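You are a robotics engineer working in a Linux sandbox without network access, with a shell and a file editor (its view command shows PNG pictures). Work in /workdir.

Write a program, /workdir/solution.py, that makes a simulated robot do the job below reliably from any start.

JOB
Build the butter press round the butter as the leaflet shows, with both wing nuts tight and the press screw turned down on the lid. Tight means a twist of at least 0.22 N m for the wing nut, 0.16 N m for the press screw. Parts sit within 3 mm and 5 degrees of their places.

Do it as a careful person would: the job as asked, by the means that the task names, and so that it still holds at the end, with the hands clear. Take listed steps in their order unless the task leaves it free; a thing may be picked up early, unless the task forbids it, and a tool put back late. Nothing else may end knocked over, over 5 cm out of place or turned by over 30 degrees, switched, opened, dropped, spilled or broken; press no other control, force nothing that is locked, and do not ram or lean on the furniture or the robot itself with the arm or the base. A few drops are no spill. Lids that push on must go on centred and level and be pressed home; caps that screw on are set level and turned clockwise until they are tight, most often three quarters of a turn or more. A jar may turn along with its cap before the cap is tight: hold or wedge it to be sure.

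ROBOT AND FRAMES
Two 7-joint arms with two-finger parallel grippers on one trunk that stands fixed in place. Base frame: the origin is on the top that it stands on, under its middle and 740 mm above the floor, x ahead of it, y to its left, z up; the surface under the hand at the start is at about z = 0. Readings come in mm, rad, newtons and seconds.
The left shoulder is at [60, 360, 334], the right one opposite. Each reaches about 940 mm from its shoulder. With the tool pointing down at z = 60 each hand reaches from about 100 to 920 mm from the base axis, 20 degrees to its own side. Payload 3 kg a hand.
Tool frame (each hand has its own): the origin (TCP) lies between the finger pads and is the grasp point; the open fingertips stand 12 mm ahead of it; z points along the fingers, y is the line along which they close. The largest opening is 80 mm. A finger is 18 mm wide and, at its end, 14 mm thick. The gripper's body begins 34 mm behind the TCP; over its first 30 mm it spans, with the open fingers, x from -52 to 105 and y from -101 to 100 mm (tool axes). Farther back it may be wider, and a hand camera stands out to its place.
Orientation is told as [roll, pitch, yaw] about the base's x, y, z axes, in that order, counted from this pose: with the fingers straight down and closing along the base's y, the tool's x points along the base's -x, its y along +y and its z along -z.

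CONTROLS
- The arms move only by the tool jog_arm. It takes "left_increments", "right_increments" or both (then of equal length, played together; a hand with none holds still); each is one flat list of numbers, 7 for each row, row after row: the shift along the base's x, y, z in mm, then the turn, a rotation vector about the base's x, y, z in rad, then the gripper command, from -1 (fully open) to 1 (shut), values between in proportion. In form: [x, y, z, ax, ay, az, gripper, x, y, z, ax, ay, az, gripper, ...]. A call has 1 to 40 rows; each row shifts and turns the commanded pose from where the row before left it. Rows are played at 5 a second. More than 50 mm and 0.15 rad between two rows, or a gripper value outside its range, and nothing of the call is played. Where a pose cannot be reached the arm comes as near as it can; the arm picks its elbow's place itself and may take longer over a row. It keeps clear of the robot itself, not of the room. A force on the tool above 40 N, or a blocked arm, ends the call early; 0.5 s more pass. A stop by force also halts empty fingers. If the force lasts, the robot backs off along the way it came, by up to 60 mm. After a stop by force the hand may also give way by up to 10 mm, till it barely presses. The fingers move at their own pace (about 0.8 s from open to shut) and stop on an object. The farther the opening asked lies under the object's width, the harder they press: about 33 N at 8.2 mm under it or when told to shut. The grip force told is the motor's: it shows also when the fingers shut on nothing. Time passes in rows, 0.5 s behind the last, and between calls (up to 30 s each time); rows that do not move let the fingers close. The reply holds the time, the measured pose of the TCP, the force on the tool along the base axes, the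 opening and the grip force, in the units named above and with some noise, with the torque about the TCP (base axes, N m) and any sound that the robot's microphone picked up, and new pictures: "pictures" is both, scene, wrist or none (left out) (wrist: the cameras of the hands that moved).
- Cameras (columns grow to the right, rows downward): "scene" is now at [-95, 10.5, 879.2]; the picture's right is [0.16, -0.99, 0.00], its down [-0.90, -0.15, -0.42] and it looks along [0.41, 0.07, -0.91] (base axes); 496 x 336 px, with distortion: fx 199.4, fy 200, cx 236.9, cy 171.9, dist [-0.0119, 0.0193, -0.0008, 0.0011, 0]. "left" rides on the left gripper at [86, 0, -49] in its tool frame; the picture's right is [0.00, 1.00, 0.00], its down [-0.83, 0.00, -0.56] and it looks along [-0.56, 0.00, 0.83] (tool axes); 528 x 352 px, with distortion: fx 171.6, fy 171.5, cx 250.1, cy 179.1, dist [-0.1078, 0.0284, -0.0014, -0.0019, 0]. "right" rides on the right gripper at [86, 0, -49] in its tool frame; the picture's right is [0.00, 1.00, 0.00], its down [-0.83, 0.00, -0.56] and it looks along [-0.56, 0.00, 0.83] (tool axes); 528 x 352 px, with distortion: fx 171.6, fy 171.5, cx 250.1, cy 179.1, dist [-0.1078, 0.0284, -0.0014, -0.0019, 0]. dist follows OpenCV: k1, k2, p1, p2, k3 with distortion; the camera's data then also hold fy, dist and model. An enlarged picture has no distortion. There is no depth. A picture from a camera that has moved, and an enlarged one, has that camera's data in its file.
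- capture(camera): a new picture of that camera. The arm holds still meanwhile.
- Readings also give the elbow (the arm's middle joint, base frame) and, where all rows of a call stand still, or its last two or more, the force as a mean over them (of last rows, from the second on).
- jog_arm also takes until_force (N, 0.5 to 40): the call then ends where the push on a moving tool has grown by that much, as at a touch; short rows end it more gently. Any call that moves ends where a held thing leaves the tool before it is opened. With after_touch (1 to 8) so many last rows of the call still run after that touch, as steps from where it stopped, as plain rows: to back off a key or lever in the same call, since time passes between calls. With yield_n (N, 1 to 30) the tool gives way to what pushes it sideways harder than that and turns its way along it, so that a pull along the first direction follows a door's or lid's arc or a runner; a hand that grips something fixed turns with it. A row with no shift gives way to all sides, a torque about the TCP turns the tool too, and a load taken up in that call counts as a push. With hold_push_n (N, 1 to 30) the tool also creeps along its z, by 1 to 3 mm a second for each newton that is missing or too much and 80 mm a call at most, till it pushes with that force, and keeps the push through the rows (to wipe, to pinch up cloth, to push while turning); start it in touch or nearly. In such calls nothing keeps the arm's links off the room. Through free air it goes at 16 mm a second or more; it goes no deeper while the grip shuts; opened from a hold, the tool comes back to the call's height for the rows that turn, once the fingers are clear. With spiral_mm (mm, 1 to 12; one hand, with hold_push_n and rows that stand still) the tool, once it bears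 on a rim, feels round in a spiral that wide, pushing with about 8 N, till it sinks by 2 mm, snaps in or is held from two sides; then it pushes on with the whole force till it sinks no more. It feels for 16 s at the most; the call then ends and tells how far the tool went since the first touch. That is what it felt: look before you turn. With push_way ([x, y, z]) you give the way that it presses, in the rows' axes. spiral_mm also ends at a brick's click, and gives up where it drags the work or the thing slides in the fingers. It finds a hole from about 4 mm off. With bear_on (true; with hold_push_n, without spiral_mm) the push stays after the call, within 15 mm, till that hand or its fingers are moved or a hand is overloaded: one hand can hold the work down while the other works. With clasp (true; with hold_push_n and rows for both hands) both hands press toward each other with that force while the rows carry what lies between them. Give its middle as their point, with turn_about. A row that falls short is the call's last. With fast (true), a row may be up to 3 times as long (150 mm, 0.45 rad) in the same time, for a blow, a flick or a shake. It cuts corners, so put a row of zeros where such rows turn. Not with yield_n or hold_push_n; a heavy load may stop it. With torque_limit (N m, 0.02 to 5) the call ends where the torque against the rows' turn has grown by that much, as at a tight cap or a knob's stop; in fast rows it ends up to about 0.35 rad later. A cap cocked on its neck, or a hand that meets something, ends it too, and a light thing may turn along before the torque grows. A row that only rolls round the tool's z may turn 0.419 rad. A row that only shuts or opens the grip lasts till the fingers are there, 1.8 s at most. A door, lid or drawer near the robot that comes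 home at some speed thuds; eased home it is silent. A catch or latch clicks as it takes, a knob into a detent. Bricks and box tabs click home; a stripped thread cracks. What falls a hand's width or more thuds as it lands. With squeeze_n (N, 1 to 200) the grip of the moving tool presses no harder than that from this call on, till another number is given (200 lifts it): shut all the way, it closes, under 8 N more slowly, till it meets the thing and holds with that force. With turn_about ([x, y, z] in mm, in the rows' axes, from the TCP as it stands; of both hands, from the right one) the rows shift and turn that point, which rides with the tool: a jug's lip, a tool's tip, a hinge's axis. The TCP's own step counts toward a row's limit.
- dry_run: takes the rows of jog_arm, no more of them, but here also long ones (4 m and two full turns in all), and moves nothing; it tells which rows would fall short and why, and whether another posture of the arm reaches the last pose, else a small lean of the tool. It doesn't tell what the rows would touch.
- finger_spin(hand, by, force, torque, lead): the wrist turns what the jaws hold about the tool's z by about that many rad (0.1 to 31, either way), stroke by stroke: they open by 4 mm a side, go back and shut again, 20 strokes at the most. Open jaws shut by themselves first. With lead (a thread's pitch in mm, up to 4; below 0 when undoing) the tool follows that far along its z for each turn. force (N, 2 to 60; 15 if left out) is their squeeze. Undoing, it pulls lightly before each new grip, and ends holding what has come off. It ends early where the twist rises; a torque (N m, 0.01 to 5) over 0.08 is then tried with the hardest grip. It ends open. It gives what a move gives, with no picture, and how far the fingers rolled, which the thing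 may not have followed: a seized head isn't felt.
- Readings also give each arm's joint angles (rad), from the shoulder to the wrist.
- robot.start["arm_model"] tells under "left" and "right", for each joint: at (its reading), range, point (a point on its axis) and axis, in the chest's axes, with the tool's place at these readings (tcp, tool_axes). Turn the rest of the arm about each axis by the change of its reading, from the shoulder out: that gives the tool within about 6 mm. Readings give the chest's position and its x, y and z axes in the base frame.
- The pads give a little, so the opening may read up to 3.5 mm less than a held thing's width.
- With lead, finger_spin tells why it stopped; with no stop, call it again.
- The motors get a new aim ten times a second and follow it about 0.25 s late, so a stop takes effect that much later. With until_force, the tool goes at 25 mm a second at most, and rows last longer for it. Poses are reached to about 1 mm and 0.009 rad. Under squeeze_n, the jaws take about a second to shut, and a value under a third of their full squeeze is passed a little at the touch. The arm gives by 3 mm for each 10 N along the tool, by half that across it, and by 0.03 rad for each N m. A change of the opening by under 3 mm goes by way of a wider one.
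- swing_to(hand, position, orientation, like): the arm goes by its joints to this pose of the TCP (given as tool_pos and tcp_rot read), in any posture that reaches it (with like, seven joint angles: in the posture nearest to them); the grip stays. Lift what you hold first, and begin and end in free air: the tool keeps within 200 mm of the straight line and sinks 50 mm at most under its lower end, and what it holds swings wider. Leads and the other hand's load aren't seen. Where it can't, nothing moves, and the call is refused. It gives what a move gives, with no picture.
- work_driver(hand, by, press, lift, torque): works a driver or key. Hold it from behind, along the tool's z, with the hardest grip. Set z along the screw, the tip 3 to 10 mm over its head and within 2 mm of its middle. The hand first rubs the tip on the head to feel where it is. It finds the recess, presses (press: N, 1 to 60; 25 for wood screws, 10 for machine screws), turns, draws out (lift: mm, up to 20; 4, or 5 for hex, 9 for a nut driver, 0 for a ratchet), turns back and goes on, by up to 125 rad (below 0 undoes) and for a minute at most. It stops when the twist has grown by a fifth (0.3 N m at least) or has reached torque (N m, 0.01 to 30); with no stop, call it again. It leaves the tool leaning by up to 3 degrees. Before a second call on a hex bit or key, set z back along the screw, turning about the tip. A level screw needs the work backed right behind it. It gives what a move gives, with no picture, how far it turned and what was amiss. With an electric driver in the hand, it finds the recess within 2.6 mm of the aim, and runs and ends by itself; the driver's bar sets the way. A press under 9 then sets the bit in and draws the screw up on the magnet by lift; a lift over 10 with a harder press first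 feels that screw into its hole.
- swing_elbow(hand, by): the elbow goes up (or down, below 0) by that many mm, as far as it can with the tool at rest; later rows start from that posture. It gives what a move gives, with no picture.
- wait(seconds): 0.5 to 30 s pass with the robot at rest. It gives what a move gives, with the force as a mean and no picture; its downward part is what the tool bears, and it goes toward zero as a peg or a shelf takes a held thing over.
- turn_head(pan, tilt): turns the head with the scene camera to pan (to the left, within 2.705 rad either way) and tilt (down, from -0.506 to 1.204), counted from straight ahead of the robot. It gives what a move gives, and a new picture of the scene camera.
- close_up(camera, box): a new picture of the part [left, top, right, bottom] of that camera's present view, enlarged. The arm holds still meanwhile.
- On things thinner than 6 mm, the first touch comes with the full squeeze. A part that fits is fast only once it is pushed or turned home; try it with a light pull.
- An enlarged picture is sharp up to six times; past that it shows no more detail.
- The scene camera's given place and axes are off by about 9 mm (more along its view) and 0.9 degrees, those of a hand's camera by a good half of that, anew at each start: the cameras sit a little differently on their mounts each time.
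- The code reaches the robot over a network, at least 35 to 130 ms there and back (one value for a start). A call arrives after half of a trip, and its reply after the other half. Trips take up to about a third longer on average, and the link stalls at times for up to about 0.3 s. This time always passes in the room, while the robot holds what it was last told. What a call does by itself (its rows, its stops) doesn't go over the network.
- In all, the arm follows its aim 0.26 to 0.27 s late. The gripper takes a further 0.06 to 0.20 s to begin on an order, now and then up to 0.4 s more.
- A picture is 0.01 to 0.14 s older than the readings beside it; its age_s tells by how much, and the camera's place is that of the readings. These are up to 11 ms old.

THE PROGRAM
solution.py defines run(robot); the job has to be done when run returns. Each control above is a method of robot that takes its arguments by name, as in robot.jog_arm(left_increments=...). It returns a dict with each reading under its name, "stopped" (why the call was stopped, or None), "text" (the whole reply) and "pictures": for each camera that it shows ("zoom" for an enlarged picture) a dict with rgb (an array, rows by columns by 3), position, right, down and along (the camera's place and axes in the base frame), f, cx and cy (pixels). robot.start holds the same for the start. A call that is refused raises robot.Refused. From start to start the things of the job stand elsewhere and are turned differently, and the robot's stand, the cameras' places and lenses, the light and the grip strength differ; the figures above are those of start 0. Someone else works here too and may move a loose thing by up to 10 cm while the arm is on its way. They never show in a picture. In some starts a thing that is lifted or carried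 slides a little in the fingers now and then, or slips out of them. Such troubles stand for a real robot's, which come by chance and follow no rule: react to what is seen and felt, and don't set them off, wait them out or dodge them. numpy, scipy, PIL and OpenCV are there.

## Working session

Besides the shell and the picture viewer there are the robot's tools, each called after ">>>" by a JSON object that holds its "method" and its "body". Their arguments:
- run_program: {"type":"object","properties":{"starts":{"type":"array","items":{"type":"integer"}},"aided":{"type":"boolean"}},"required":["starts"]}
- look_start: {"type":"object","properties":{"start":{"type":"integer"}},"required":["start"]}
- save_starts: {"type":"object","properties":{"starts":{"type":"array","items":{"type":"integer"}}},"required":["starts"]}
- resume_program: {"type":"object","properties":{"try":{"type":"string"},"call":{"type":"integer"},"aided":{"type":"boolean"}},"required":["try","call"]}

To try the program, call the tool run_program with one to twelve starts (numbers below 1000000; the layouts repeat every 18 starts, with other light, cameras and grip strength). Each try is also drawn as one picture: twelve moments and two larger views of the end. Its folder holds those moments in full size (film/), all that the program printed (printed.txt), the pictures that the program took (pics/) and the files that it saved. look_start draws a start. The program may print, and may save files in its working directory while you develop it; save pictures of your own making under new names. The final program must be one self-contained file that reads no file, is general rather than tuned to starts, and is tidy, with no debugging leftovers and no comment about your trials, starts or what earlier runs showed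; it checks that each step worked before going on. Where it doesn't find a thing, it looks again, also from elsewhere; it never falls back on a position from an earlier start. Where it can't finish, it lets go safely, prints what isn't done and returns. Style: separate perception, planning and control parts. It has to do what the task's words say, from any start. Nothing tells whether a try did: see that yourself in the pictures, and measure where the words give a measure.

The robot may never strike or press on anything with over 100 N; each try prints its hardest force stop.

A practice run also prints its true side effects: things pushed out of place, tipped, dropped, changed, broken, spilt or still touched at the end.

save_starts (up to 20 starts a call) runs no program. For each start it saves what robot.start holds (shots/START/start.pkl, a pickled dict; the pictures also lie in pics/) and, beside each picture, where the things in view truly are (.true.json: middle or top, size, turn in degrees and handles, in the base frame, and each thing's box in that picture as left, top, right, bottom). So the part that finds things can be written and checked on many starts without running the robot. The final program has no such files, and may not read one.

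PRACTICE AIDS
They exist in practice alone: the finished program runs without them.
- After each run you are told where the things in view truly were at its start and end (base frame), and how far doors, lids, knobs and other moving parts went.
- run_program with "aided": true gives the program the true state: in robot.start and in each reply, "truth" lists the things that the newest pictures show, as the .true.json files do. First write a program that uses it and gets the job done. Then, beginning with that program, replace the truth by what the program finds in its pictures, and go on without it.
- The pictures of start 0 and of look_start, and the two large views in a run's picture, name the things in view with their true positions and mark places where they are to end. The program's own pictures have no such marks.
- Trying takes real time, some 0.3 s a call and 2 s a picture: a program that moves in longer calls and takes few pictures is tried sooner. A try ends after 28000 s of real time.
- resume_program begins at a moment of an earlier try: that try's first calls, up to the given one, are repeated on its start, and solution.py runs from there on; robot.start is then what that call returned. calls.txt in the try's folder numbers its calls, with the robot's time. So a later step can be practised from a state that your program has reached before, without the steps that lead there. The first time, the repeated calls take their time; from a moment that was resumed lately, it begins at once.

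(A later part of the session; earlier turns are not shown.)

```bash
cd /workdir && ./lg 023_start1/ 2>/dev/null | head -5; ls runs | tail -6; ./lg 023_start1 0 9999 260
```

```text
   4   10.1 swing left [-0.29 0.40 0.24](-2 -3 2) [-0.12 0.00 0.13 -0.00 -0.01 -0.00 0.01]
  12   30.3 swing left [0.10 0.20 -0.20](1 0 -5) [0.14 0.00 -0.13 -0.00 -0.01 0.00 0.01]
  19   45.2 calibrated [0.82 0.84 0.89 0.83 0.86 0.88] [[-0.04 2.31 7.0](1 -8 1) [-1.53 -1.42 -0.99](-1 -4 -3)] <board [292.7 46.1 -0.00] 98.3 err [0.70 0.07 -0.00] 0.3 t0>
  24   53.3 swing right [-0.01 -0.32 0.04](2 4 -2) [0.16 -0.00 -0.15 0.00 -0.01 -0.01 0.01]
  31   85.9 swing left [0.90 -0.20 0.40](-1 -2 -1) [0.18 -0.00 -0.17 0.00 -0.02 -0.00 0.01]
022_start15
023_start1
023_start15
023_start16
023_start3
023_start7
   4   10.1 swing left [-0.29 0.40 0.24](-2 -3 2) [-0.12 0.00 0.13 -0.00 -0.01 -0.00 0.01]
  12   30.3 swing left [0.10 0.20 -0.20](1 0 -5) [0.14 0.00 -0.13 -0.00 -0.01 0.00 0.01]
  19   45.2 calibrated [0.82 0.84 0.89 0.83 0.86 0.88] [[-0.04 2.31 7.0](1 -8 1) [-1.53 -1.42 -0.99](-1 -4 -3)] <board [292.7 46.1 -0.00] 98.3 err [0.70 0.07 -0.00] 0.3 t0>
  24   53.3 swing right [-0.01 -0.32 0.04](2 4 -2) [0.16 -0.00 -0.15 0.00 -0.01 -0.01 0.01]
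  31   85.9 swing left [0.90 -0.20 0.40](-1 -2 -1) [0.18 -0.00 -0.17 0.00 -0.02 -0.00 0.01]
  32   89.0 swing right [51.0 671.9 -1.80](1976 -777 1455) [-1.62 -0.22 0.42 0.96 -0.05 1.05 1.36]
  32   89.0 TROUBLE the hand met something on its way
  42  103.7   still 0.73 <crossbar [496.3 72.0 0.00] 90.1 err [0.32 0.01 -1.00] 0.1 t0>
  42  103.7   still 0.85 <rack [445.5 393.0 0.00] 85.1 err [0.55 -0.03 0.00] 0.1 t0>
  42  103.7   still 0.83 <side [472.2 390.9 8.0] -94.8 err [1.19 -0.06 -0.00] 0.2 t0>
  42  103.7   still 0.87 <side [420.1 395.4 8.0] -95.0 err [1.14 0.45 0.00] 0.0 t0>
  42  103.7   still 0.85 <block [454.4 -181.5 -0.00] 100.0>
  42  103.7   still 0.87 <end [454.6 -181.2 8.0] -79.5 err [0.56 -0.25 0.00] 0.5 t0>
  42  103.7   still 0.86 <end [444.1 -122.5 8.0] -80.0 err [0.08 -0.51 0.00] -0.0 t0>
  42  103.7   still 0.71 <screw [464.3 -238.3 8.0] -80.0 err [0.34 0.67 -0.00] -0.0 t0>
  42  103.7   still 0.66 <butter [296.1 458.2 4.0] 95.6 err [1.09 -0.76 -0.50] -0.4 t0>
  42  103.7   still 0.89 <lid [347.1 -228.7 0.00] 95.3 err [1.07 0.33 0.00] 0.3 t0>
  42  103.7   still 0.85 <plate [327.7 256.1 -0.00] 69.4 err [0.68 -0.90 -0.00] -0.6 t0>
  42  103.7   still 0.85 <clamp [233.9 -177.9 -0.00] 81.8 err [-0.14 0.08 -0.00] -0.2 t0>
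  42  103.7   still 0.86 <clamp [280.4 -141.6 -0.00] 87.9 err [0.36 -0.56 -0.00] -0.1 t0>
  42  103.7   still 0.81 <nut [366.3 -327.6 -0.00] 106.3 err [0.31 0.45 -0.00] 0.3 t0>
  42  103.7   still 0.79 <nut [148.8 -193.5 0.00] 69.4 err [0.81 0.53 0.00] -0.6 t0>
  43  112.2 swing left [0.20 0.10 0.00](1 2 -1) [0.15 0.00 -0.14 -0.00 -0.01 0.00 0.01]
  45  117.7 plan plate right fit 2.19 [10.0 0.00 21.8] 0.15 0.81 [292.7 46.1]
  47  120.8 close look 0.90 [-0.10 0.96] <plate [327.6 257.1 0.00] 69.5 err [0.58 0.06 0.00] -0.5 t0> v47
  50  125.2 gripped 0.00 [-0.11 -0.57 0.98]
  50  125.2 TROUBLE the fingers did not get the plate
  59  140.9 swing right [0.60 -0.20 0.30](-1 3 3) [0.14 0.00 -0.14 -0.00 -0.01 0.00 0.01]
  62  145.3   still 0.71 <crossbar [496.3 72.1 0.00] 90.0 err [0.33 0.09 -1.00] 0.0 t0>
  62  145.3   still 0.84 <rack [445.6 392.9 0.00] 85.1 err [0.62 -0.07 0.00] 0.1 t0>
  62  145.3   still 0.81 <side [472.3 390.9 8.0] -94.8 err [1.26 -0.07 -0.00] 0.2 t0>
  62  145.3   still 0.85 <side [420.3 395.4 8.0] -94.8 err [1.28 0.44 0.00] 0.2 t0>
  62  145.3   still 0.85 <block [454.3 -181.4 0.00] 99.9>
  62  145.3   still 0.85 <end [454.6 -181.3 8.0] -79.8 err [0.58 -0.27 0.00] 0.2 t0>
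  62  145.3   still 0.89 <end [443.9 -122.5 8.0] -80.1 err [-0.08 -0.51 0.00] -0.1 t0>
  62  145.3   still 0.71 <screw [464.4 -238.4 8.0] -80.0 err [0.45 0.55 -0.00] -0.0 t0>
  62  145.3   still 0.64 <butter [296.1 458.3 4.0] 95.3 err [1.08 -0.73 -0.50] -0.7 t0>
  62  145.3   still 0.89 <lid [347.1 -228.7 -0.00] 95.3 err [1.09 0.28 -0.00] 0.3 t0>
  62  145.3   still 0.07 <plate [325.5 258.8 -0.00] 68.0 err [-3.5 -71.2 -0.00] -1.0 t0>
  62  145.3   still 0.84 <clamp [233.7 -177.8 0.00] 81.8 err [-0.27 0.16 0.00] -0.2 t0>
  62  145.3   still 0.81 <clamp [280.2 -141.5 0.00] 88.0 err [0.19 -0.49 0.00] -0.0 t0>
  62  145.3   still 0.80 <nut [366.2 -327.4 0.00] 104.9 err [0.23 0.55 0.00] -1.1 t0>
  62  145.3   still 0.80 <nut [148.6 -193.4 0.00] 69.3 err [0.64 0.56 0.00] -0.7 t0>
  62  145.3 refound plate <plate [329.8 329.8 -0.00] 69.0 err [0.81 -0.20 -0.00] -0.0 t0>
  63  152.5 swing left [0.20 0.30 0.20](-4 1 1) [0.16 -0.00 -0.15 0.00 -0.01 -0.00 0.01]
  65  160.5 plan plate right fit 3.3 [-20.0 0.00 21.8] 0.15 0.25 [292.6 46.2]
  67  163.5 close look 0.88 [-0.09 0.13] <plate [329.7 329.9 -0.00] 68.9 err [0.72 -0.07 -0.00] -0.1 t0> v67
  70  168.1 gripped 52.7 [0.52 0.47 0.28]
  74  180.0 sight [0.86 0.97] [-0.03 -0.55 0.25](0 0 2) [-0.45 -0.37 -0.42](2 -2 0) v74 <plate [294.4 47.0 36.8] -81.4 err [0.42 -0.05 -0.17] -0.4 t0> <board [292.6 45.7 0.25] 98.4 err [0.59 -0.34 0.25] 0.4 t0>
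  77  184.6 insert 0.28 [-0.32 -0.05 0.28](3 1 4) [-0.90 -0.80 0.10] [0.05 0.00 -0.01]
  81  188.3 verify 0.95 [0.07 0.05 -0.54](2 -4 4) v81 <plate [292.5 45.7 21.5] -81.4 err [0.49 0.70 -0.47] -0.4 t0> <board [292.5 45.7 0.07] 98.3 err [0.51 -0.31 0.07] 0.3 t0>
  83  205.3 swing right [0.40 0.20 -0.10](2 -0 3) [0.18 -0.00 -0.17 -0.00 -0.02 -0.00 0.01]
  85  209.7 plan crossbar left slide 0.23 [0.00 0.00 32.0] 0.00 0.82 [452.3 112.1]
  87  212.5 close look 0.78 [0.09 0.37] <crossbar [496.4 72.5 0.00] 90.0 err [0.42 0.46 -1.00] 0.0 t0> v87
  90  220.1 slid [0.47 -0.69 0.40](0 -4 -1) [1.40 -1.70 6.2]
  93  222.6 close look 0.40 [4.9 -10.2] <crossbar [457.2 101.9 0.00] 93.7 err [-4.8 -0.07 -1.00] 2.7 t0> v93
  93  222.6 TROUBLE the crossbar is not where it was
 104  245.7 swing right [0.60 0.10 -0.10](-4 -2 -2) [0.12 0.00 -0.12 -0.01 -0.01 0.01 0.01]
 107  250.4   still 0.29 <crossbar [448.9 115.2 0.00] 90.1 err [-13.1 13.2 -1.00] -0.9 t0>
 107  250.4   still 0.85 <rack [445.3 393.1 0.00] 85.1 err [0.26 0.05 0.00] 0.1 t0>
 107  250.4   still 0.84 <side [471.9 391.0 8.0] -94.7 err [0.87 0.03 -0.00] 0.3 t0>
 107  250.4   still 0.85 <side [419.8 395.5 8.0] -95.0 err [0.84 0.52 -0.00] 0.0 t0>
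 107  250.4   still 0.83 <block [454.1 -181.4 0.00] 100.0>
 107  250.4   still 0.84 <end [454.9 -181.2 8.0] -79.5 err [0.88 -0.21 -0.00] 0.5 t0>
 107  250.4   still 0.88 <end [443.8 -122.5 8.0] -80.1 err [-0.19 -0.45 0.00] -0.1 t0>
 107  250.4   still 0.71 <screw [464.4 -238.5 8.0] -80.0 err [0.44 0.53 -0.00] -0.0 t0>
 107  250.4   still 0.64 <butter [295.9 458.5 4.0] 96.1 err [0.88 -0.48 -0.50] 0.1 t0>
 107  250.4   still 0.88 <lid [347.2 -228.7 -0.00] 95.3 err [1.17 0.29 -0.00] 0.3 t0>
 107  250.4   still 0.84 <clamp [233.4 -177.9 0.00] 81.8 err [-0.56 0.08 0.00] -0.2 t0>
 107  250.4   still 0.82 <clamp [280.0 -141.5 0.00] 88.0 err [-0.04 -0.50 0.00] -0.0 t0>
 107  250.4   still 0.84 <nut [366.3 -327.5 -0.00] 105.7 err [0.28 0.47 -0.00] -0.3 t0>
 107  250.4   still 0.77 <nut [148.3 -193.6 0.00] 69.2 err [0.33 0.45 0.00] -0.8 t0>
 107  250.4 refound crossbar <crossbar [463.0 102.6 -0.00] 90.4 err [1.05 0.58 -1.00] -0.6 t0>
 109  259.7 plan butter left fit 4.8 [10.0 0.00 28.3] 0.30 0.00 [292.1 46.1]
 111  262.7 close look 0.56 [-0.06 0.76] <butter [295.8 459.3 4.0] 96.9 err [0.81 0.28 -0.50] 0.9 t0> v111
 114  267.8 gripped 48.4 [0.11 -1.19 -0.43]
 118  281.8 sight [0.79 0.69] [0.82 -0.78 0.07](1 0 0) [-0.33 0.22 0.47](-0 -25 6) v118 <butter [293.2 47.1 50.8] -81.8 err [0.22 -0.30 -1.69] 1.2 t0> <board [292.9 45.3 0.07] 98.3 err [0.96 -0.73 0.07] 0.3 t0>
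 120  284.9 insert 0.44 [0.43 0.57 0.44](4 -1 -2) [0.10 -0.50 -2.00] [0.03 0.00 -0.02]
 124  289.2 verify 0.82 [0.45 -0.69 0.89](-7 -16 -10) v124 <butter [293.4 46.4 41.0] -82.3 err [0.32 0.10 0.50] -0.3 t0> <board [292.8 45.9 0.11] 98.3 err [0.80 -0.13 0.11] 0.3 t0>
 127  294.7 plan side left fit -0.67 [0.00 0.00 76.5] 0.00 0.32 [258.7 41.0]
 129  297.6 close look 0.94 [-0.04 -0.30] <side [419.8 395.2 8.0] -95.0 err [0.80 0.22 -0.00] 0.0 t0> v129
 132  301.8 gripped 13.8 [-0.40 1.02 -0.30]
 135  309.8 sight [0.79 0.95] [0.33 0.42 0.10](0 0 3) [0.39 0.39 -1.23](3 2 -0) v135 <side [259.2 40.5 91.4] -81.6 err [0.39 0.51 0.42] -0.6 t1> <board [293.1 46.3 0.10] 98.4 err [1.15 0.31 0.10] 0.4 t0>
 139  317.4 insert 0.43 [0.50 0.20 0.43](2 5 -0) [0.10 -0.50 0.30] [0.02 -0.03 0.02]
 143  321.1 verify 0.96 [0.15 -0.37 -0.47](2 4 2) v143 <side [258.8 41.1 17.6] -81.6 err [0.86 0.27 -0.42] 0.4 t0> <board [292.6 45.9 0.04] 98.3 err [0.62 -0.14 0.04] 0.3 t0>
 146  328.2 plan side left fit -0.21 [0.00 0.00 76.5] 0.00 0.40 [326.7 50.9]
 148  330.6 close look 0.95 [-0.97 0.54] <side [470.9 391.6 8.0] -95.1 err [-0.10 0.57 0.00] -0.1 t0> v148
 151  335.0 gripped 13.7 [-0.10 -0.03 1.00]
 155  346.3 sight [0.73 0.93] [-0.04 0.11 0.07](0 0 1) [0.50 0.53 -0.56](-0 2 -1) v155 <side [328.8 52.6 91.5] 98.2 err [0.70 -0.48 0.46] 0.2 t0> <board [292.5 46.0 0.07] 98.3 err [0.55 -0.01 0.07] 0.3 t0>
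 160  356.1 insert 4.3 [1.16 -2.56 3.9](-3 -7 -4) [-0.10 0.20 2.20] [0.05 0.02 0.00]
 162  359.7 sight [0.73 0.93] [0.01 0.53 0.07](-0 1 -1) [4.5 -0.43 -1.04](10 64 -1) v162 <side [326.3 52.4 92.1] 98.1 err [0.74 0.23 1.01] 0.1 t3> <board [292.6 46.5 0.07] 98.2 err [0.61 0.55 0.07] 0.2 t0>
 167  369.2 insert 5.2 [0.88 -2.91 5.0](-5 -6 -1) [-1.50 1.00 2.00] [0.01 0.00 0.05]
 169  372.7 sight [0.74 0.93] [0.36 -0.00 0.11](0 0 -0) [-3.8 0.10 -0.40](3 -62 2) v169 <side [329.5 44.3 92.2] 98.0 err [1.01 0.74 1.12] 0.0 t4> <board [292.9 46.5 0.11] 98.2 err [0.94 0.54 0.11] 0.2 t0>
 172  379.3 insert 9.8 [0.65 -3.0 9.8](-6 -2 -5) [-0.40 1.00 1.80] [-0.12 0.02 -0.01]
 174  382.7 sight [0.73 0.94] [-0.17 -0.04 0.12](-0 0 1) [-0.77 -0.21 -0.08](1 -6 -1) v174 <side [328.1 48.4 89.8] 98.0 err [0.98 -0.24 0.78] 0.0 t1> <board [292.7 46.5 0.12] 98.3 err [0.77 0.50 0.12] 0.3 t0>
 177  389.1 insert 10.1 [0.69 -2.65 10.1](-7 -9 -4) [-1.00 0.70 1.20] [-0.09 -0.01 -0.03]
 179  392.5 sight [0.75 0.93] [-0.25 -0.12 -0.09](0 1 -1) [0.21 0.03 0.28](-1 1 -1) v179 <side [329.1 47.0 91.5] 98.1 err [0.76 0.17 0.51] 0.1 t1> <board [292.5 46.4 -0.09] 98.2 err [0.56 0.37 -0.09] 0.2 t0>
 184  401.8 insert 7.0 [0.85 -2.15 5.4](-9 -9 -3) [1.10 0.70 0.40] [0.01 -0.03 0.01]
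 186  405.4 sight [0.75 0.86] [0.08 -0.17 0.05](0 0 3) [-1.16 -0.24 1.83](-0 -21 3) v186 <side [327.5 47.2 88.1] 97.8 err [0.16 0.96 -0.94] -0.2 t4> <board [292.6 46.2 0.05] 98.3 err [0.58 0.19 0.05] 0.3 t0>
 190  413.8 insert 8.3 [1.30 -3.2 8.4](-6 -4 -10) [-1.30 1.40 3.2] [-0.10 0.01 0.00]
 192  417.2 sight [0.76 0.94] [0.12 0.06 -0.02](0 1 -2) [0.92 0.43 -2.48](-1 9 -3) v192 <side [329.6 49.1 93.8] 98.0 err [0.44 -0.00 0.76] -0.0 t0> <board [292.7 46.3 -0.02] 98.3 err [0.74 0.24 -0.02] 0.3 t0>
 196  424.9 insert 1.16 [1.03 -1.63 1.16](-4 -4 -5) [-0.10 0.20 1.30] [0.00 0.10 -0.03]
 200  428.6 verify 0.97 [0.34 -0.35 0.83](4 -10 0) v200 <side [326.6 51.3 19.1] 98.1 err [0.85 1.02 1.14] 0.1 t0> <board [292.2 46.1 0.32] 98.1 err [0.20 0.10 0.32] 0.1 t0>
 202  436.8 swing left [0.40 -0.40 -0.30](3 -3 1) [0.12 0.00 -0.11 -0.00 -0.01 0.00 0.01]
 204  440.9 plan end right fit 2.22 [0.00 15.0 69.8] 0.60 0.94 [300.2 -9.8]
 206  443.4 close look 0.95 [-0.25 0.04] <end [454.6 -181.2 8.0] -80.1 err [0.63 -0.17 0.00] -0.1 t0> v206
 209  447.4 gripped 12.3 [0.00 -0.09 0.37]
 212  454.0 sight [0.79 0.78] [0.39 -0.15 0.13](-0 1 3) [0.18 0.24 -0.49](-1 -6 1) v212 <end [299.9 -9.6 100.3] -82.0 err [0.61 0.27 0.28] 0.0 t0> <board [292.6 45.9 0.13] 98.3 err [0.69 -0.07 0.13] 0.3 t0>
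 215  462.2 insert 0.70 [0.99 -0.10 0.70](3 1 -6) [0.50 -0.20 0.90] [0.01 -0.04 -0.04]
 219  466.6 verify 0.92 [-0.20 0.16 -0.43](2 -6 -2) v219 <end [300.6 -9.8 27.6] -81.8 err [0.74 1.01 -0.45] 0.2 t0> <board [292.5 46.3 -0.04] 98.3 err [0.67 0.32 -0.04] 0.3 t0>
 221  471.6 swing right [-0.02 -0.67 0.00](-0 2 -1) [-0.12 -0.00 0.12 0.00 -0.01 -0.00 0.01]
 222  471.6 plan end right fit 2.38 [0.00 15.0 69.8] 0.60 0.87 [284.4 102.2]
 224  474.8 close look 0.95 [0.32 0.36] <end [444.1 -122.1 8.0] -80.0 err [0.12 -0.09 0.00] -0.0 t0> v224
 227  479.0 gripped 12.4 [0.60 -0.79 1.07]
 230  484.8 sight [0.76 0.85] [0.03 -0.55 0.30](1 1 1) [1.78 0.03 -0.31](-1 22 1) v230 <end [283.8 102.1 102.8] -81.5 err [0.47 0.27 0.77] 0.5 t1> <board [292.6 45.7 0.30] 98.3 err [0.63 -0.34 0.30] 0.3 t0>
 233  493.2 insert 0.44 [0.85 0.31 0.44](0 -0 1) [-0.10 1.10 1.30] [0.05 0.00 0.00]
 237  497.1 verify 0.95 [-0.50 0.20 0.75](-1 8 1) v237 <end [284.5 101.0 29.1] -81.6 err [0.45 -0.75 1.12] 0.4 t0> <board [292.8 45.6 0.36] 98.3 err [0.82 -0.40 0.36] 0.3 t0>
 240  502.4 plan clamp right fit 2.61 [0.00 -15.0 45.1] 0.60 0.36 [303.0 -24.1]
 242  505.4 close look 0.94 [0.80 0.22] <clamp [234.2 -177.7 -0.00] 82.1 err [0.23 0.29 -0.00] 0.1 t0> v242
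 245  509.2 gripped 12.4 [0.49 -0.17 -1.63]
 248  514.7 sight [0.77 0.95] [0.27 0.24 0.18](-0 1 0) [-0.87 -0.00 -0.22](1 -11 -1) v248 <clamp [304.2 -23.8 101.1] 98.5 err [0.99 0.15 -0.91] 0.5 t1> <board [293.1 45.9 0.18] 98.3 err [1.17 -0.14 0.18] 0.3 t0>
 251  520.7 insert 0.45 [0.43 1.01 0.45](-0 -4 2) [0.50 -0.60 1.10] [0.02 -0.02 0.00]
 255  524.2 verify 0.89 [0.50 0.22 0.01](-2 19 3) v255 <clamp [303.0 -23.3 63.2] 98.5 err [0.97 -1.01 -0.78] -0.5 t3> <board [293.1 45.9 0.21] 98.3 err [1.17 -0.04 0.21] 0.3 t0>
 257  531.9 swing right [0.40 -0.30 -0.10](0 0 1) [0.16 -0.00 -0.15 -0.00 -0.01 0.00 0.01]
 258  537.3 swing left [0.40 0.03 0.20](-2 -3 -3) [-0.15 0.00 0.15 -0.00 0.00 0.01 -0.00]
 259  537.3 plan clamp left fit 7.1 [0.00 35.0 45.1] 0.60 0.92 [282.9 115.7]
 261  540.5 close look 0.93 [-0.03 0.30] <clamp [279.9 -141.2 0.00] 88.0 err [-0.07 -0.21 0.00] 0.0 t0> v261
 264  544.4 gripped 12.6 [-0.45 -0.52 -0.03]
 268  557.9 sight [0.72 0.95] [-0.08 0.68 0.25](-1 0 -0) [-1.01 1.28 -0.21](-6 5 4) v268 <clamp [284.7 116.0 100.9] -82.2 err [0.75 0.97 -0.09] -0.2 t1> <board [293.0 46.6 0.25] 98.3 err [1.03 0.67 0.25] 0.3 t0>
 271  564.1 insert -0.16 [1.78 -0.45 -0.16](2 3 -1) [-1.10 -0.10 1.30] [-0.03 -0.04 -0.02]
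 275  568.0 verify 0.88 [-0.41 -0.65 -0.16](7 -3 2) v275 <clamp [283.6 115.5 63.0] -81.5 err [0.74 0.50 -1.04] 0.5 t0> <board [293.2 46.1 0.13] 98.4 err [1.18 0.10 0.13] 0.4 t0>
 279  579.6 plan lid right fit -0.63 [0.00 0.00 28.0] 0.00 0.15 [293.2 46.1]
 281  582.4 close look 0.85 [-0.23 0.09] <lid [346.9 -228.6 0.00] 95.0 err [0.93 0.38 0.00] -0.0 t0> v281
 284  586.5 gripped 23.1 [-0.07 0.88 -0.40]
 287  593.5 sight [0.68 0.85] [-0.69 -0.64 0.34](-0 -0 2) [-0.35 -0.07 -0.27](2 1 -2) v287 <lid [290.8 44.8 103.9] 98.4 err [-0.24 0.80 -0.13] -0.6 t0> <board [292.5 45.4 0.34] 98.5 err [0.48 -0.55 0.34] 0.5 t0>
 290  598.3 insert 0.08 [0.43 -0.53 0.08](-1 -3 -3) [-0.10 0.70 0.20] [0.00 -0.02 0.00]
 294  602.4 verify 0.82 [-0.96 -0.41 -1.32](5 -3 6) v294 <lid [293.2 44.8 78.5] 98.7 err [0.30 -0.23 -1.49] -0.3 t0> <board [292.8 45.5 -0.17] 98.3 err [0.69 -0.33 -0.17] 0.3 t0>
 296  610.3 swing right [0.30 0.10 -0.20](-3 -2 1) [0.10 0.00 -0.10 -0.00 -0.01 0.00 0.01]
 298  615.2 plan crossbar left fit 4.2 [0.00 0.00 20.5] 0.00 0.56 [292.8 45.5]
 300  618.0 close look 0.77 [0.05 -0.15] <crossbar [463.1 102.4 -0.00] 90.4 err [1.10 0.43 -1.00] -0.6 t0> v300
 303  622.6 gripped 33.7 [-0.10 0.03 -0.30]
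 306  628.2 sight [0.98 0.80] [0.48 0.36 -0.00](0 0 -9) [-1.42 0.19 -0.23](0 -3 2) v306 <crossbar [292.4 42.8 166.2] 97.9 err [0.39 -1.19 -0.78] -0.1 t0> <board [293.3 45.9 -0.00] 97.8 err [1.27 -0.11 -0.00] -0.2 t0>
 309  634.3 insert 0.02 [-0.24 0.12 0.02](-0 3 1) [-0.50 -0.40 1.80] [0.01 -0.01 -0.05]
 313  638.0 verify 0.80 [0.96 -0.63 0.49](-5 -3 7) v313 <crossbar [293.1 47.3 126.5] 98.4 err [1.09 0.22 -0.45] 0.4 t0> <board [292.5 46.2 0.06] 98.1 err [0.61 0.23 0.06] 0.1 t0>
 315  645.6 swing left [0.00 -0.10 0.00](5 1 -1) [0.13 0.00 -0.12 -0.01 -0.01 0.01 0.01]
 317  649.3 plan nut right fit 0.52 [0.00 0.00 13.5] 0.00 0.13 [307.7 -60.7]
 319  652.2 close look 0.74 [0.14 -0.76] <nut [366.4 -328.3 -0.00] 106.7 err [0.42 -0.29 -0.00] 0.7 t0> v319
 322  656.6 gripped 16.7 [-0.38 0.41 -0.20]
 325  663.0 sight [0.72 0.80] [0.28 -0.43 0.22](-3 -1 1) [-0.43 -0.00 0.01](-1 21 2) v325 <nut [308.4 -61.5 166.5] 142.8 err [0.28 -0.39 -0.50] -0.2 t0> <board [292.8 45.8 0.22] 98.1 err [0.78 0.01 0.22] 0.1 t0>
 328  667.4 insert 9.6 [-0.15 -0.35 7.2](0 -2 -4) [-0.60 -0.10 0.50] [0.00 -0.03 0.00]
 330  675.8 turn 0 [-0.45 -0.03 152.8] -3.1 0.03 [1.70 0.60 -8.0] -0.04 16.7 False
 335  692.6 turn 1 [-0.04 -0.94 148.5] -3.1 0.03 [1.40 -2.90 0.90] 0.04 16.9 False
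 340  709.3 turn 2 [-0.47 -0.23 148.3] -3.1 -0.03 [-2.10 -3.3 0.30] 0.00 16.9 False
 345  725.9 turn 3 [0.07 -0.65 149.0] 3.1 0.00 [-1.10 -0.60 2.80] 0.00 16.7 False
 350  742.4 turn 4 [-0.32 -1.25 149.0] 3.1 0.00 [-3.0 -4.5 4.0] 0.02 16.8 False
 355  759.2 turn 5 [-1.15 -0.99 148.6] 3.1 0.02 [1.30 -2.60 0.60] -0.02 16.9 False
 360  775.7 turn 6 [-1.05 -1.03 148.6] -3.1 -0.01 [0.20 0.50 -0.20] -0.08 16.8 False
 365  792.3 turn 7 [-0.47 -1.63 147.8] 3.1 -0.01 [0.50 -8.5 1.20] 0.01 16.7 False
 370  809.4 turn 8 [-1.67 -1.25 148.8] -3.1 0.02 [0.60 -3.6 0.90] 0.00 16.9 False
 375  825.8 turn 9 [-1.58 -1.32 147.9] 3.1 0.04 [1.70 -3.5 0.60] 0.00 16.6 False
 380  842.5 turn 10 [-2.06 -1.88 147.7] -3.1 -0.01 [-1.90 -3.7 0.50] -0.01 16.6 False
 385  858.9 turn 11 [-2.27 -1.37 148.6] 3.1 0.02 [-0.60 -4.1 -1.00] -0.02 16.7 False
 389  870.8 stop stopped in row 12 (right hand): the torque grew by the amount asked; the commanded pose is now the measured one [305.5 -62.4 161.8] [-1.60 0.00 1.70] [-0.03 0.11 -0.11]
 390  872.1 turn 12 [-2.47 -0.14 148.1] -1.03 -0.11 [-0.20 0.10 0.40] -0.06 16.8 True
 391  873.2 stop stopped in row 3 (right hand): the torque grew by the amount asked; the commanded pose is now the measured one [305.5 -62.6 161.8] [0.10 0.60 -0.50] [0.07 0.05 -0.11]
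 392  874.5 test True -1.05 -0.11 [0.40 0.50 0.20] [-0.12 -0.09 -0.02] 16.7
 393  875.4 stop stopped in row 2 (right hand): the torque grew by the amount asked; the commanded pose is now the measured one [305.5 -62.6 161.8] [0.30 0.80 -0.70] [-0.06 0.04 -0.15]
 394  876.8 test True -1.05 -0.15 [1.60 0.10 0.50] [-0.16 -0.01 0.00] 16.8
 398  880.9 verify 0.48 [0.58 0.16 -1.04](-14 10 -28) v398 <nut [305.3 -61.5 145.1] 140.8 err [0.19 1.57 -0.89] 23.8 t0> <board [291.4 44.8 0.02] 97.4 err [0.56 0.91 0.02] -0.6 t0>
 400  888.8 swing right [0.10 0.40 0.30](2 -0 -1) [0.17 -0.00 -0.16 0.00 -0.01 -0.00 0.01]
 402  894.0 plan nut left fit 6.3 [0.00 0.00 13.5] 0.00 0.02 [277.5 151.9]
 404  898.1 close look 0.85 [0.23 -0.96] <nut [148.6 -194.5 0.00] 69.6 err [0.57 -0.52 0.00] -0.4 t0> v404
 407  902.5 gripped 16.7 [-0.03 0.38 0.20]
 410  909.9 sight [0.69 0.83] [-0.05 -1.16 -0.15](-1 1 -2) [-2.24 0.26 0.62](1 -18 -5) v410 <nut [279.2 151.0 165.6] 97.7 err [0.25 -1.75 -1.42] -0.3 t0> <board [291.4 43.6 -0.15] 97.3 err [0.49 -0.31 4.8] -0.7 t0>
 412  913.0 insert 11.3 [0.27 0.54 11.3](-1 -3 -3) [-0.40 -0.10 0.30] [-0.02 0.04 0.03]
 414  914.1 sight [0.70 0.81] [0.05 0.30 -0.27](-1 2 3) [-0.87 0.21 0.33](-0 -18 -8) v414 <nut [277.7 150.9 166.5] 97.6 err [0.64 -2.93 -1.48] 0.6 t1> <board [291.5 43.9 -0.27] 97.5 err [0.65 0.04 4.7] -0.5 t0>
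 416  917.2 insert 11.3 [0.14 0.80 11.3](-2 0 3) [0.70 0.10 -0.30] [-0.01 0.03 -0.03]
 418  918.3 sight [0.68 0.83] [-0.06 -0.19 -0.13](-0 1 -3) [-0.72 0.07 0.16](0 -20 6) v418 <nut [278.9 150.0 166.2] 97.4 err [0.86 -2.76 -1.81] 0.4 t2> <board [291.4 43.8 -0.13] 97.3 err [0.51 -0.23 4.9] -0.7 t0>
 420  921.5 insert 11.2 [0.21 -0.54 11.2](-5 3 1) [-0.50 -0.30 0.90] [0.01 0.02 0.01]
 422  922.6 sight [0.69 0.76] [-0.02 0.09 -0.20](-0 2 -0) [0.69 -0.23 -1.06](1 -41 6) v422 <nut [276.8 152.3 167.7] 97.0 err [0.80 -2.25 -0.27] 0.0 t3> <board [291.4 43.8 -0.20] 97.3 err [0.51 -0.13 4.8] -0.7 t0>
 425  927.1 insert 10.5 [0.17 -0.60 10.1](0 -2 -5) [-0.70 0.00 -0.60] [0.01 0.01 -0.03]
 427  928.5 sight [0.67 0.85] [0.12 -0.15 -0.30](-0 2 -0) [-0.91 0.18 0.69](-1 -6 -9) v427 <nut [277.7 149.9 166.3] 97.6 err [0.67 -3.1 -1.72] 0.6 t4> <board [291.5 43.7 -0.30] 97.3 err [0.66 -1.27 4.7] -0.7 t0>
 429  931.7 insert 11.4 [-1.00 0.07 11.4](3 -1 5) [-0.20 -0.10 0.80] [-0.04 -0.01 -0.03]
 431  932.9 sight [0.67 0.84] [-0.01 0.05 -0.27](-1 2 0) [-0.74 0.04 0.44](-1 -22 -0) v431 <nut [277.1 149.3 165.6] 97.6 err [1.04 -3.5 -1.45] 0.6 t5> <board [291.5 43.7 -0.27] 97.3 err [0.62 -1.22 4.7] -0.7 t0>
 434  937.1 insert 10.8 [0.73 -0.03 10.8](-2 0 5) [-0.80 -0.80 -0.10] [-0.01 -0.01 0.02]
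 436  938.4 sight [0.67 0.82] [-0.17 -0.03 -0.29](-1 1 -1) [0.92 -0.00 -0.85](-1 21 5) v436 <nut [279.6 152.3 167.9] 97.3 err [0.65 -2.95 -1.14] 0.3 t6> <board [291.3 43.7 -0.29] 97.3 err [0.41 -1.23 4.7] -0.7 t0>
 438  941.5 insert 11.8 [-0.18 0.14 11.8](2 -3 0) [0.50 -0.40 1.10] [0.00 -0.01 0.00]
 440  942.7 sight [0.67 0.83] [-0.04 0.26 -0.46](-2 2 1) [1.20 -0.07 -0.10](-1 7 3) v440 <nut [276.9 153.1 166.6] 97.2 err [0.85 -2.00 -0.39] 0.2 t5> <board [291.3 44.0 -0.46] 97.4 err [0.44 -0.83 4.5] -0.6 t0>
 442  945.6 insert 11.1 [0.64 -0.69 11.1](-3 3 -5) [-1.40 0.30 0.40] [0.03 -0.04 -0.01]
 444  946.8 sight [0.68 0.82] [0.21 0.01 -0.39](-1 2 0) [0.85 -0.11 -0.62](-0 -29 7) v444 <nut [279.5 150.4 167.3] 97.0 err [0.50 -0.24 0.23] 0.0 t4> <board [291.5 44.0 -0.39] 97.4 err [0.63 -0.93 4.6] -0.6 t0>
 446  949.8 insert 12.6 [1.23 -0.53 12.6](3 0 -1) [0.90 -0.10 0.70] [0.00 -0.05 -0.01]
 448  951.0 sight [0.67 0.19] [-0.03 -0.28 -0.45](-1 1 -1) [-1.00 -0.24 -3.2](-0 34 81) v448 <nut [278.8 151.2 170.3] 100.9 err [0.77 -1.64 0.04] 2.9 t6> <board [291.5 43.7 -0.45] 97.3 err [0.57 -1.23 4.5] -0.7 t0>
 450  954.3 insert 17.7 [0.38 0.30 17.7](-3 -2 1) [-1.40 0.00 0.80] [-0.02 0.00 0.02]
 452  956.9 sight [0.73 0.00] [0.20 0.32 -0.14](-1 2 9) [-177751504324209.0 27852744772227.5 -11729405531102.6](-1 0 0) v452 <nut [65097541455112.6 -168106468375660.1 -3387775335816.4] 111.2 err [61665315265074.5 -159243162472971.9 -3209157050655.0] -5.8 t0> <
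        0, num, dtype=dt, device=device
    ).reshape((-1,) + (1,) * ndim(delta))
ValueError: Maximum allowed size exceeded

 452  956.9 END 1416.7 68.4
```

```bash
cd /workdir && for s in 15 7; do echo "=== $s"; ./lg 023_start$s 0 9999 230 | grep -v -E "still 0\.[6-9]|swing (left|right) \[-?0\."; done
```

```text
=== 15
  19   46.2 calibrated [0.81 0.85 0.85 0.83 0.85 0.88] [[1.91 -0.72 -2.49](3 -1 -5) [-3.9 1.64 7.4](-0 7 0)] <board [294.4 45.1 -0.00] 92.1 err [0.40 0.12 -0.00] 0.1 t0>
  32   86.0 plan plate left slide 3.8 [-0.00 -12.0 33.1] 0.85 0.10 [257.1 278.7]
  34   89.7 close look 0.92 [0.62 0.48] <plate [193.8 299.1 0.00] 112.2 err [0.75 0.13 0.00] 0.2 t0> v34
  37   97.8 slid [0.13 0.34 -1.75](3 2 4) [-0.10 -1.30 0.30]
  40  100.6 close look 0.27 [0.18 0.40] <plate [257.3 279.0 0.00] 111.9 err [57.3 -13.0 0.00] -0.1 t0> v40
  40  100.6 TROUBLE the plate is not where it was
  53  127.1   still 0.06 <plate [256.7 280.4 -0.00] 111.4 err [56.7 -11.6 -0.00] -0.6 t0>
  53  127.1 refound plate <plate [200.1 291.7 -0.00] 111.9 err [0.06 -0.26 -0.00] -0.1 t0>
  55  136.7 plan plate left slide 3.6 [-0.00 -12.0 33.3] 0.75 0.12 [272.1 291.7]
  57  140.2 close look 0.94 [0.57 0.32] <plate [200.6 292.1 -0.00] 112.0 err [0.63 0.05 -0.00] -0.0 t0> v57
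  60  148.4 slid [-0.12 -0.40 -2.05](0 4 4) [-0.50 -0.10 0.10]
  63  151.2 close look 0.24 [-11.0 -4.9] <plate [261.1 286.9 -0.00] 110.4 err [58.1 -3.1 -0.00] 0.4 t0> v63
  63  151.2 TROUBLE the plate is not where it was
  77  179.7   still 0.59 <screw [452.8 -273.4 8.0] -99.0 err [-0.16 0.57 -0.00] -0.0 t0>
  77  179.7   still 0.00 <plate [272.1 291.7 0.00] 111.9 err [69.1 1.74 -0.00] 1.9 t0>
  77  179.7 refound plate <plate [202.9 290.1 -0.00] 110.3 err [-0.06 0.07 -0.00] 0.3 t0>
  79  189.5 plan plate left slide 3.6 [-0.00 -12.0 33.1] 0.85 0.11 [254.9 270.1]
  81  193.2 close look 0.91 [0.48 0.16] <plate [203.4 290.2 -0.00] 110.4 err [0.41 0.23 -0.00] 0.4 t0> v81
  84  200.8 slid [-0.34 0.50 -1.45](3 2 3) [0.20 0.30 0.30]
  87  203.6 close look 0.09 [-0.37 -0.51] <plate [254.6 269.6 0.00] 111.9 err [46.6 -13.4 0.00] 1.9 t0> v87
  87  203.6 TROUBLE the plate is not where it was
<run_path>.Trouble: it was tried too often

  88  206.1 END 252.6 44.1
=== 7
  19   46.8 calibrated [0.85 0.83 0.88 0.86 0.85 0.89] [[2.12 3.5 -5.2](-5 -9 -3) [2.92 -0.41 4.7](4 10 16)] <board [338.1 32.1 0.00] 89.4 err [0.05 -0.91 0.00] -0.6 t0>
  32   87.0 plan plate left slide 3.2 [-0.00 -12.0 33.3] 0.60 0.12 [156.9 138.8]
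  34   90.9 close look 0.95 [0.13 -0.50] <plate [157.0 218.4 0.00] 54.3 err [-0.01 -0.65 0.00] 0.3 t0> v34
  37   99.3 slid [-0.29 -0.26 -1.37](4 2 2) [0.30 1.00 -0.30]
  40  102.1 close look 0.07 [1.70 -1.57] <plate [158.6 137.3 0.00] 54.3 err [3.6 -61.7 0.00] 3.3 t0> v40
  40  102.1 TROUBLE the plate is not where it was
  54  130.7   still 0.59 <screw [437.3 -289.1 8.0] -107.3 err [-0.68 -0.09 -0.00] -0.3 t0>
  54  130.7   still 0.58 <butter [227.5 475.3 4.0] 81.2 err [-2.53 0.27 -0.50] -0.8 t0>
  54  130.7   still 0.06 <plate [158.1 140.6 -0.00] 52.1 err [3.1 -58.4 -0.00] 1.1 t0>
  54  130.7 refound plate <plate [155.4 198.6 -0.00] 50.6 err [0.37 -0.39 -0.00] -0.4 t0>
  57  144.4 plan plate right fit 10.5 [-20.0 0.00 21.8] 0.15 0.40 [338.0 32.1]
  59  148.5 close look 0.86 [0.22 -0.87] <plate [155.6 197.7 0.00] 50.8 err [0.59 -1.25 0.00] -0.2 t0> v59
  62  153.1 gripped 52.3 [0.14 0.36 -0.02]
  65  163.3 sight [0.87 0.93] [-0.01 -0.24 0.09](-0 0 0) [0.25 -0.02 0.14](-1 -2 1) v65 <plate [338.3 31.2 36.9] -90.5 err [0.28 -0.85 -0.08] -0.5 t0> <board [338.0 31.9 0.09] 89.4 err [-0.00 -1.09 0.09] -0.6 t0>
  68  167.7 insert 0.03 [-0.05 -0.27 0.03](1 -1 1) [-0.90 1.30 -0.80] [0.03 0.00 0.05]
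  72  171.4 verify 0.95 [0.09 -0.11 -0.38](4 -4 4) v72 <plate [338.2 32.1 21.7] -90.3 err [0.27 0.08 -0.31] -0.3 t0> <board [338.1 32.0 0.07] 89.5 err [0.12 -0.95 0.07] -0.5 t0>
  76  199.0 plan crossbar left slide 0.90 [0.00 0.00 32.0] 0.00 0.87 [451.0 34.5]
  78  201.9 close look 0.82 [0.09 0.57] <crossbar [475.1 35.1 -0.00] 85.6 err [0.07 0.11 -1.00] -0.4 t0> v78
  80  206.4 TROUBLE the fingertips did not meet the crossbar
  94  235.8   still 0.00 <crossbar [475.1 35.1 -0.00] 85.6 err [-34.9 -58.9 -1.00] -0.4 t0>
  94  235.8   still 0.58 <screw [437.2 -289.1 8.0] -107.3 err [-0.78 -0.08 -0.00] -0.3 t0>
  94  235.8   still 0.58 <butter [227.6 475.0 4.0] 81.3 err [-2.42 -0.00 -0.50] -0.7 t0>
  94  235.8 refound crossbar <crossbar [509.9 93.2 -0.00] 86.1 err [-0.14 -0.75 -1.00] 0.1 t0>
  96  251.6 plan crossbar left slide 6.4 [0.00 0.00 32.0] 0.00 0.86 [453.9 73.2]
  98  254.7 close look 0.86 [0.02 0.76] <crossbar [509.9 94.0 -0.00] 86.0 err [-0.12 0.01 -1.00] -0.0 t0> v98
 101  262.2 slid [-1.66 0.95 -1.90](2 -2 0) [-0.30 -0.20 0.20]
 104  264.8 close look 0.17 [4.6 -0.09] <crossbar [458.5 73.2 -0.00] 84.1 err [-28.5 -12.8 -1.00] -0.9 t0> v104
 104  264.8 TROUBLE the crossbar is not where it was
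 117  292.1   still 0.59 <screw [437.1 -289.1 8.0] -107.3 err [-0.89 -0.15 -0.00] -0.3 t0>
 117  292.1   still 0.59 <butter [227.3 475.5 4.0] 81.1 err [-2.68 0.46 -0.50] -0.9 t0>
 117  292.1   still 0.00 <crossbar [453.9 73.2 0.00] 86.1 err [-33.1 -12.8 -1.00] 1.1 t0>
 117  292.1 refound crossbar <crossbar [487.7 85.0 -0.00] 85.2 err [0.72 -1.01 -1.00] 0.2 t0>
 119  304.6 plan crossbar left slide 6.5 [0.00 0.00 32.0] 0.00 0.81 [459.7 145.0]
 121  307.5 close look 0.83 [-0.14 0.79] <crossbar [487.6 85.8 -0.00] 85.0 err [0.58 -0.21 -1.00] 0.0 t0> v121
 124  315.5 slid [0.38 0.21 0.30](0 -0 -1) [0.70 -0.10 3.0]
 127  318.1 close look 0.42 [-1.23 -10.4] <crossbar [458.5 134.6 0.00] 88.7 err [-6.5 -0.37 -1.00] 2.7 t0> v127
 127  318.1 TROUBLE the crossbar is not where it was
<run_path>.Trouble: it was tried too often

 129  321.7 END 379.4 70.5
```

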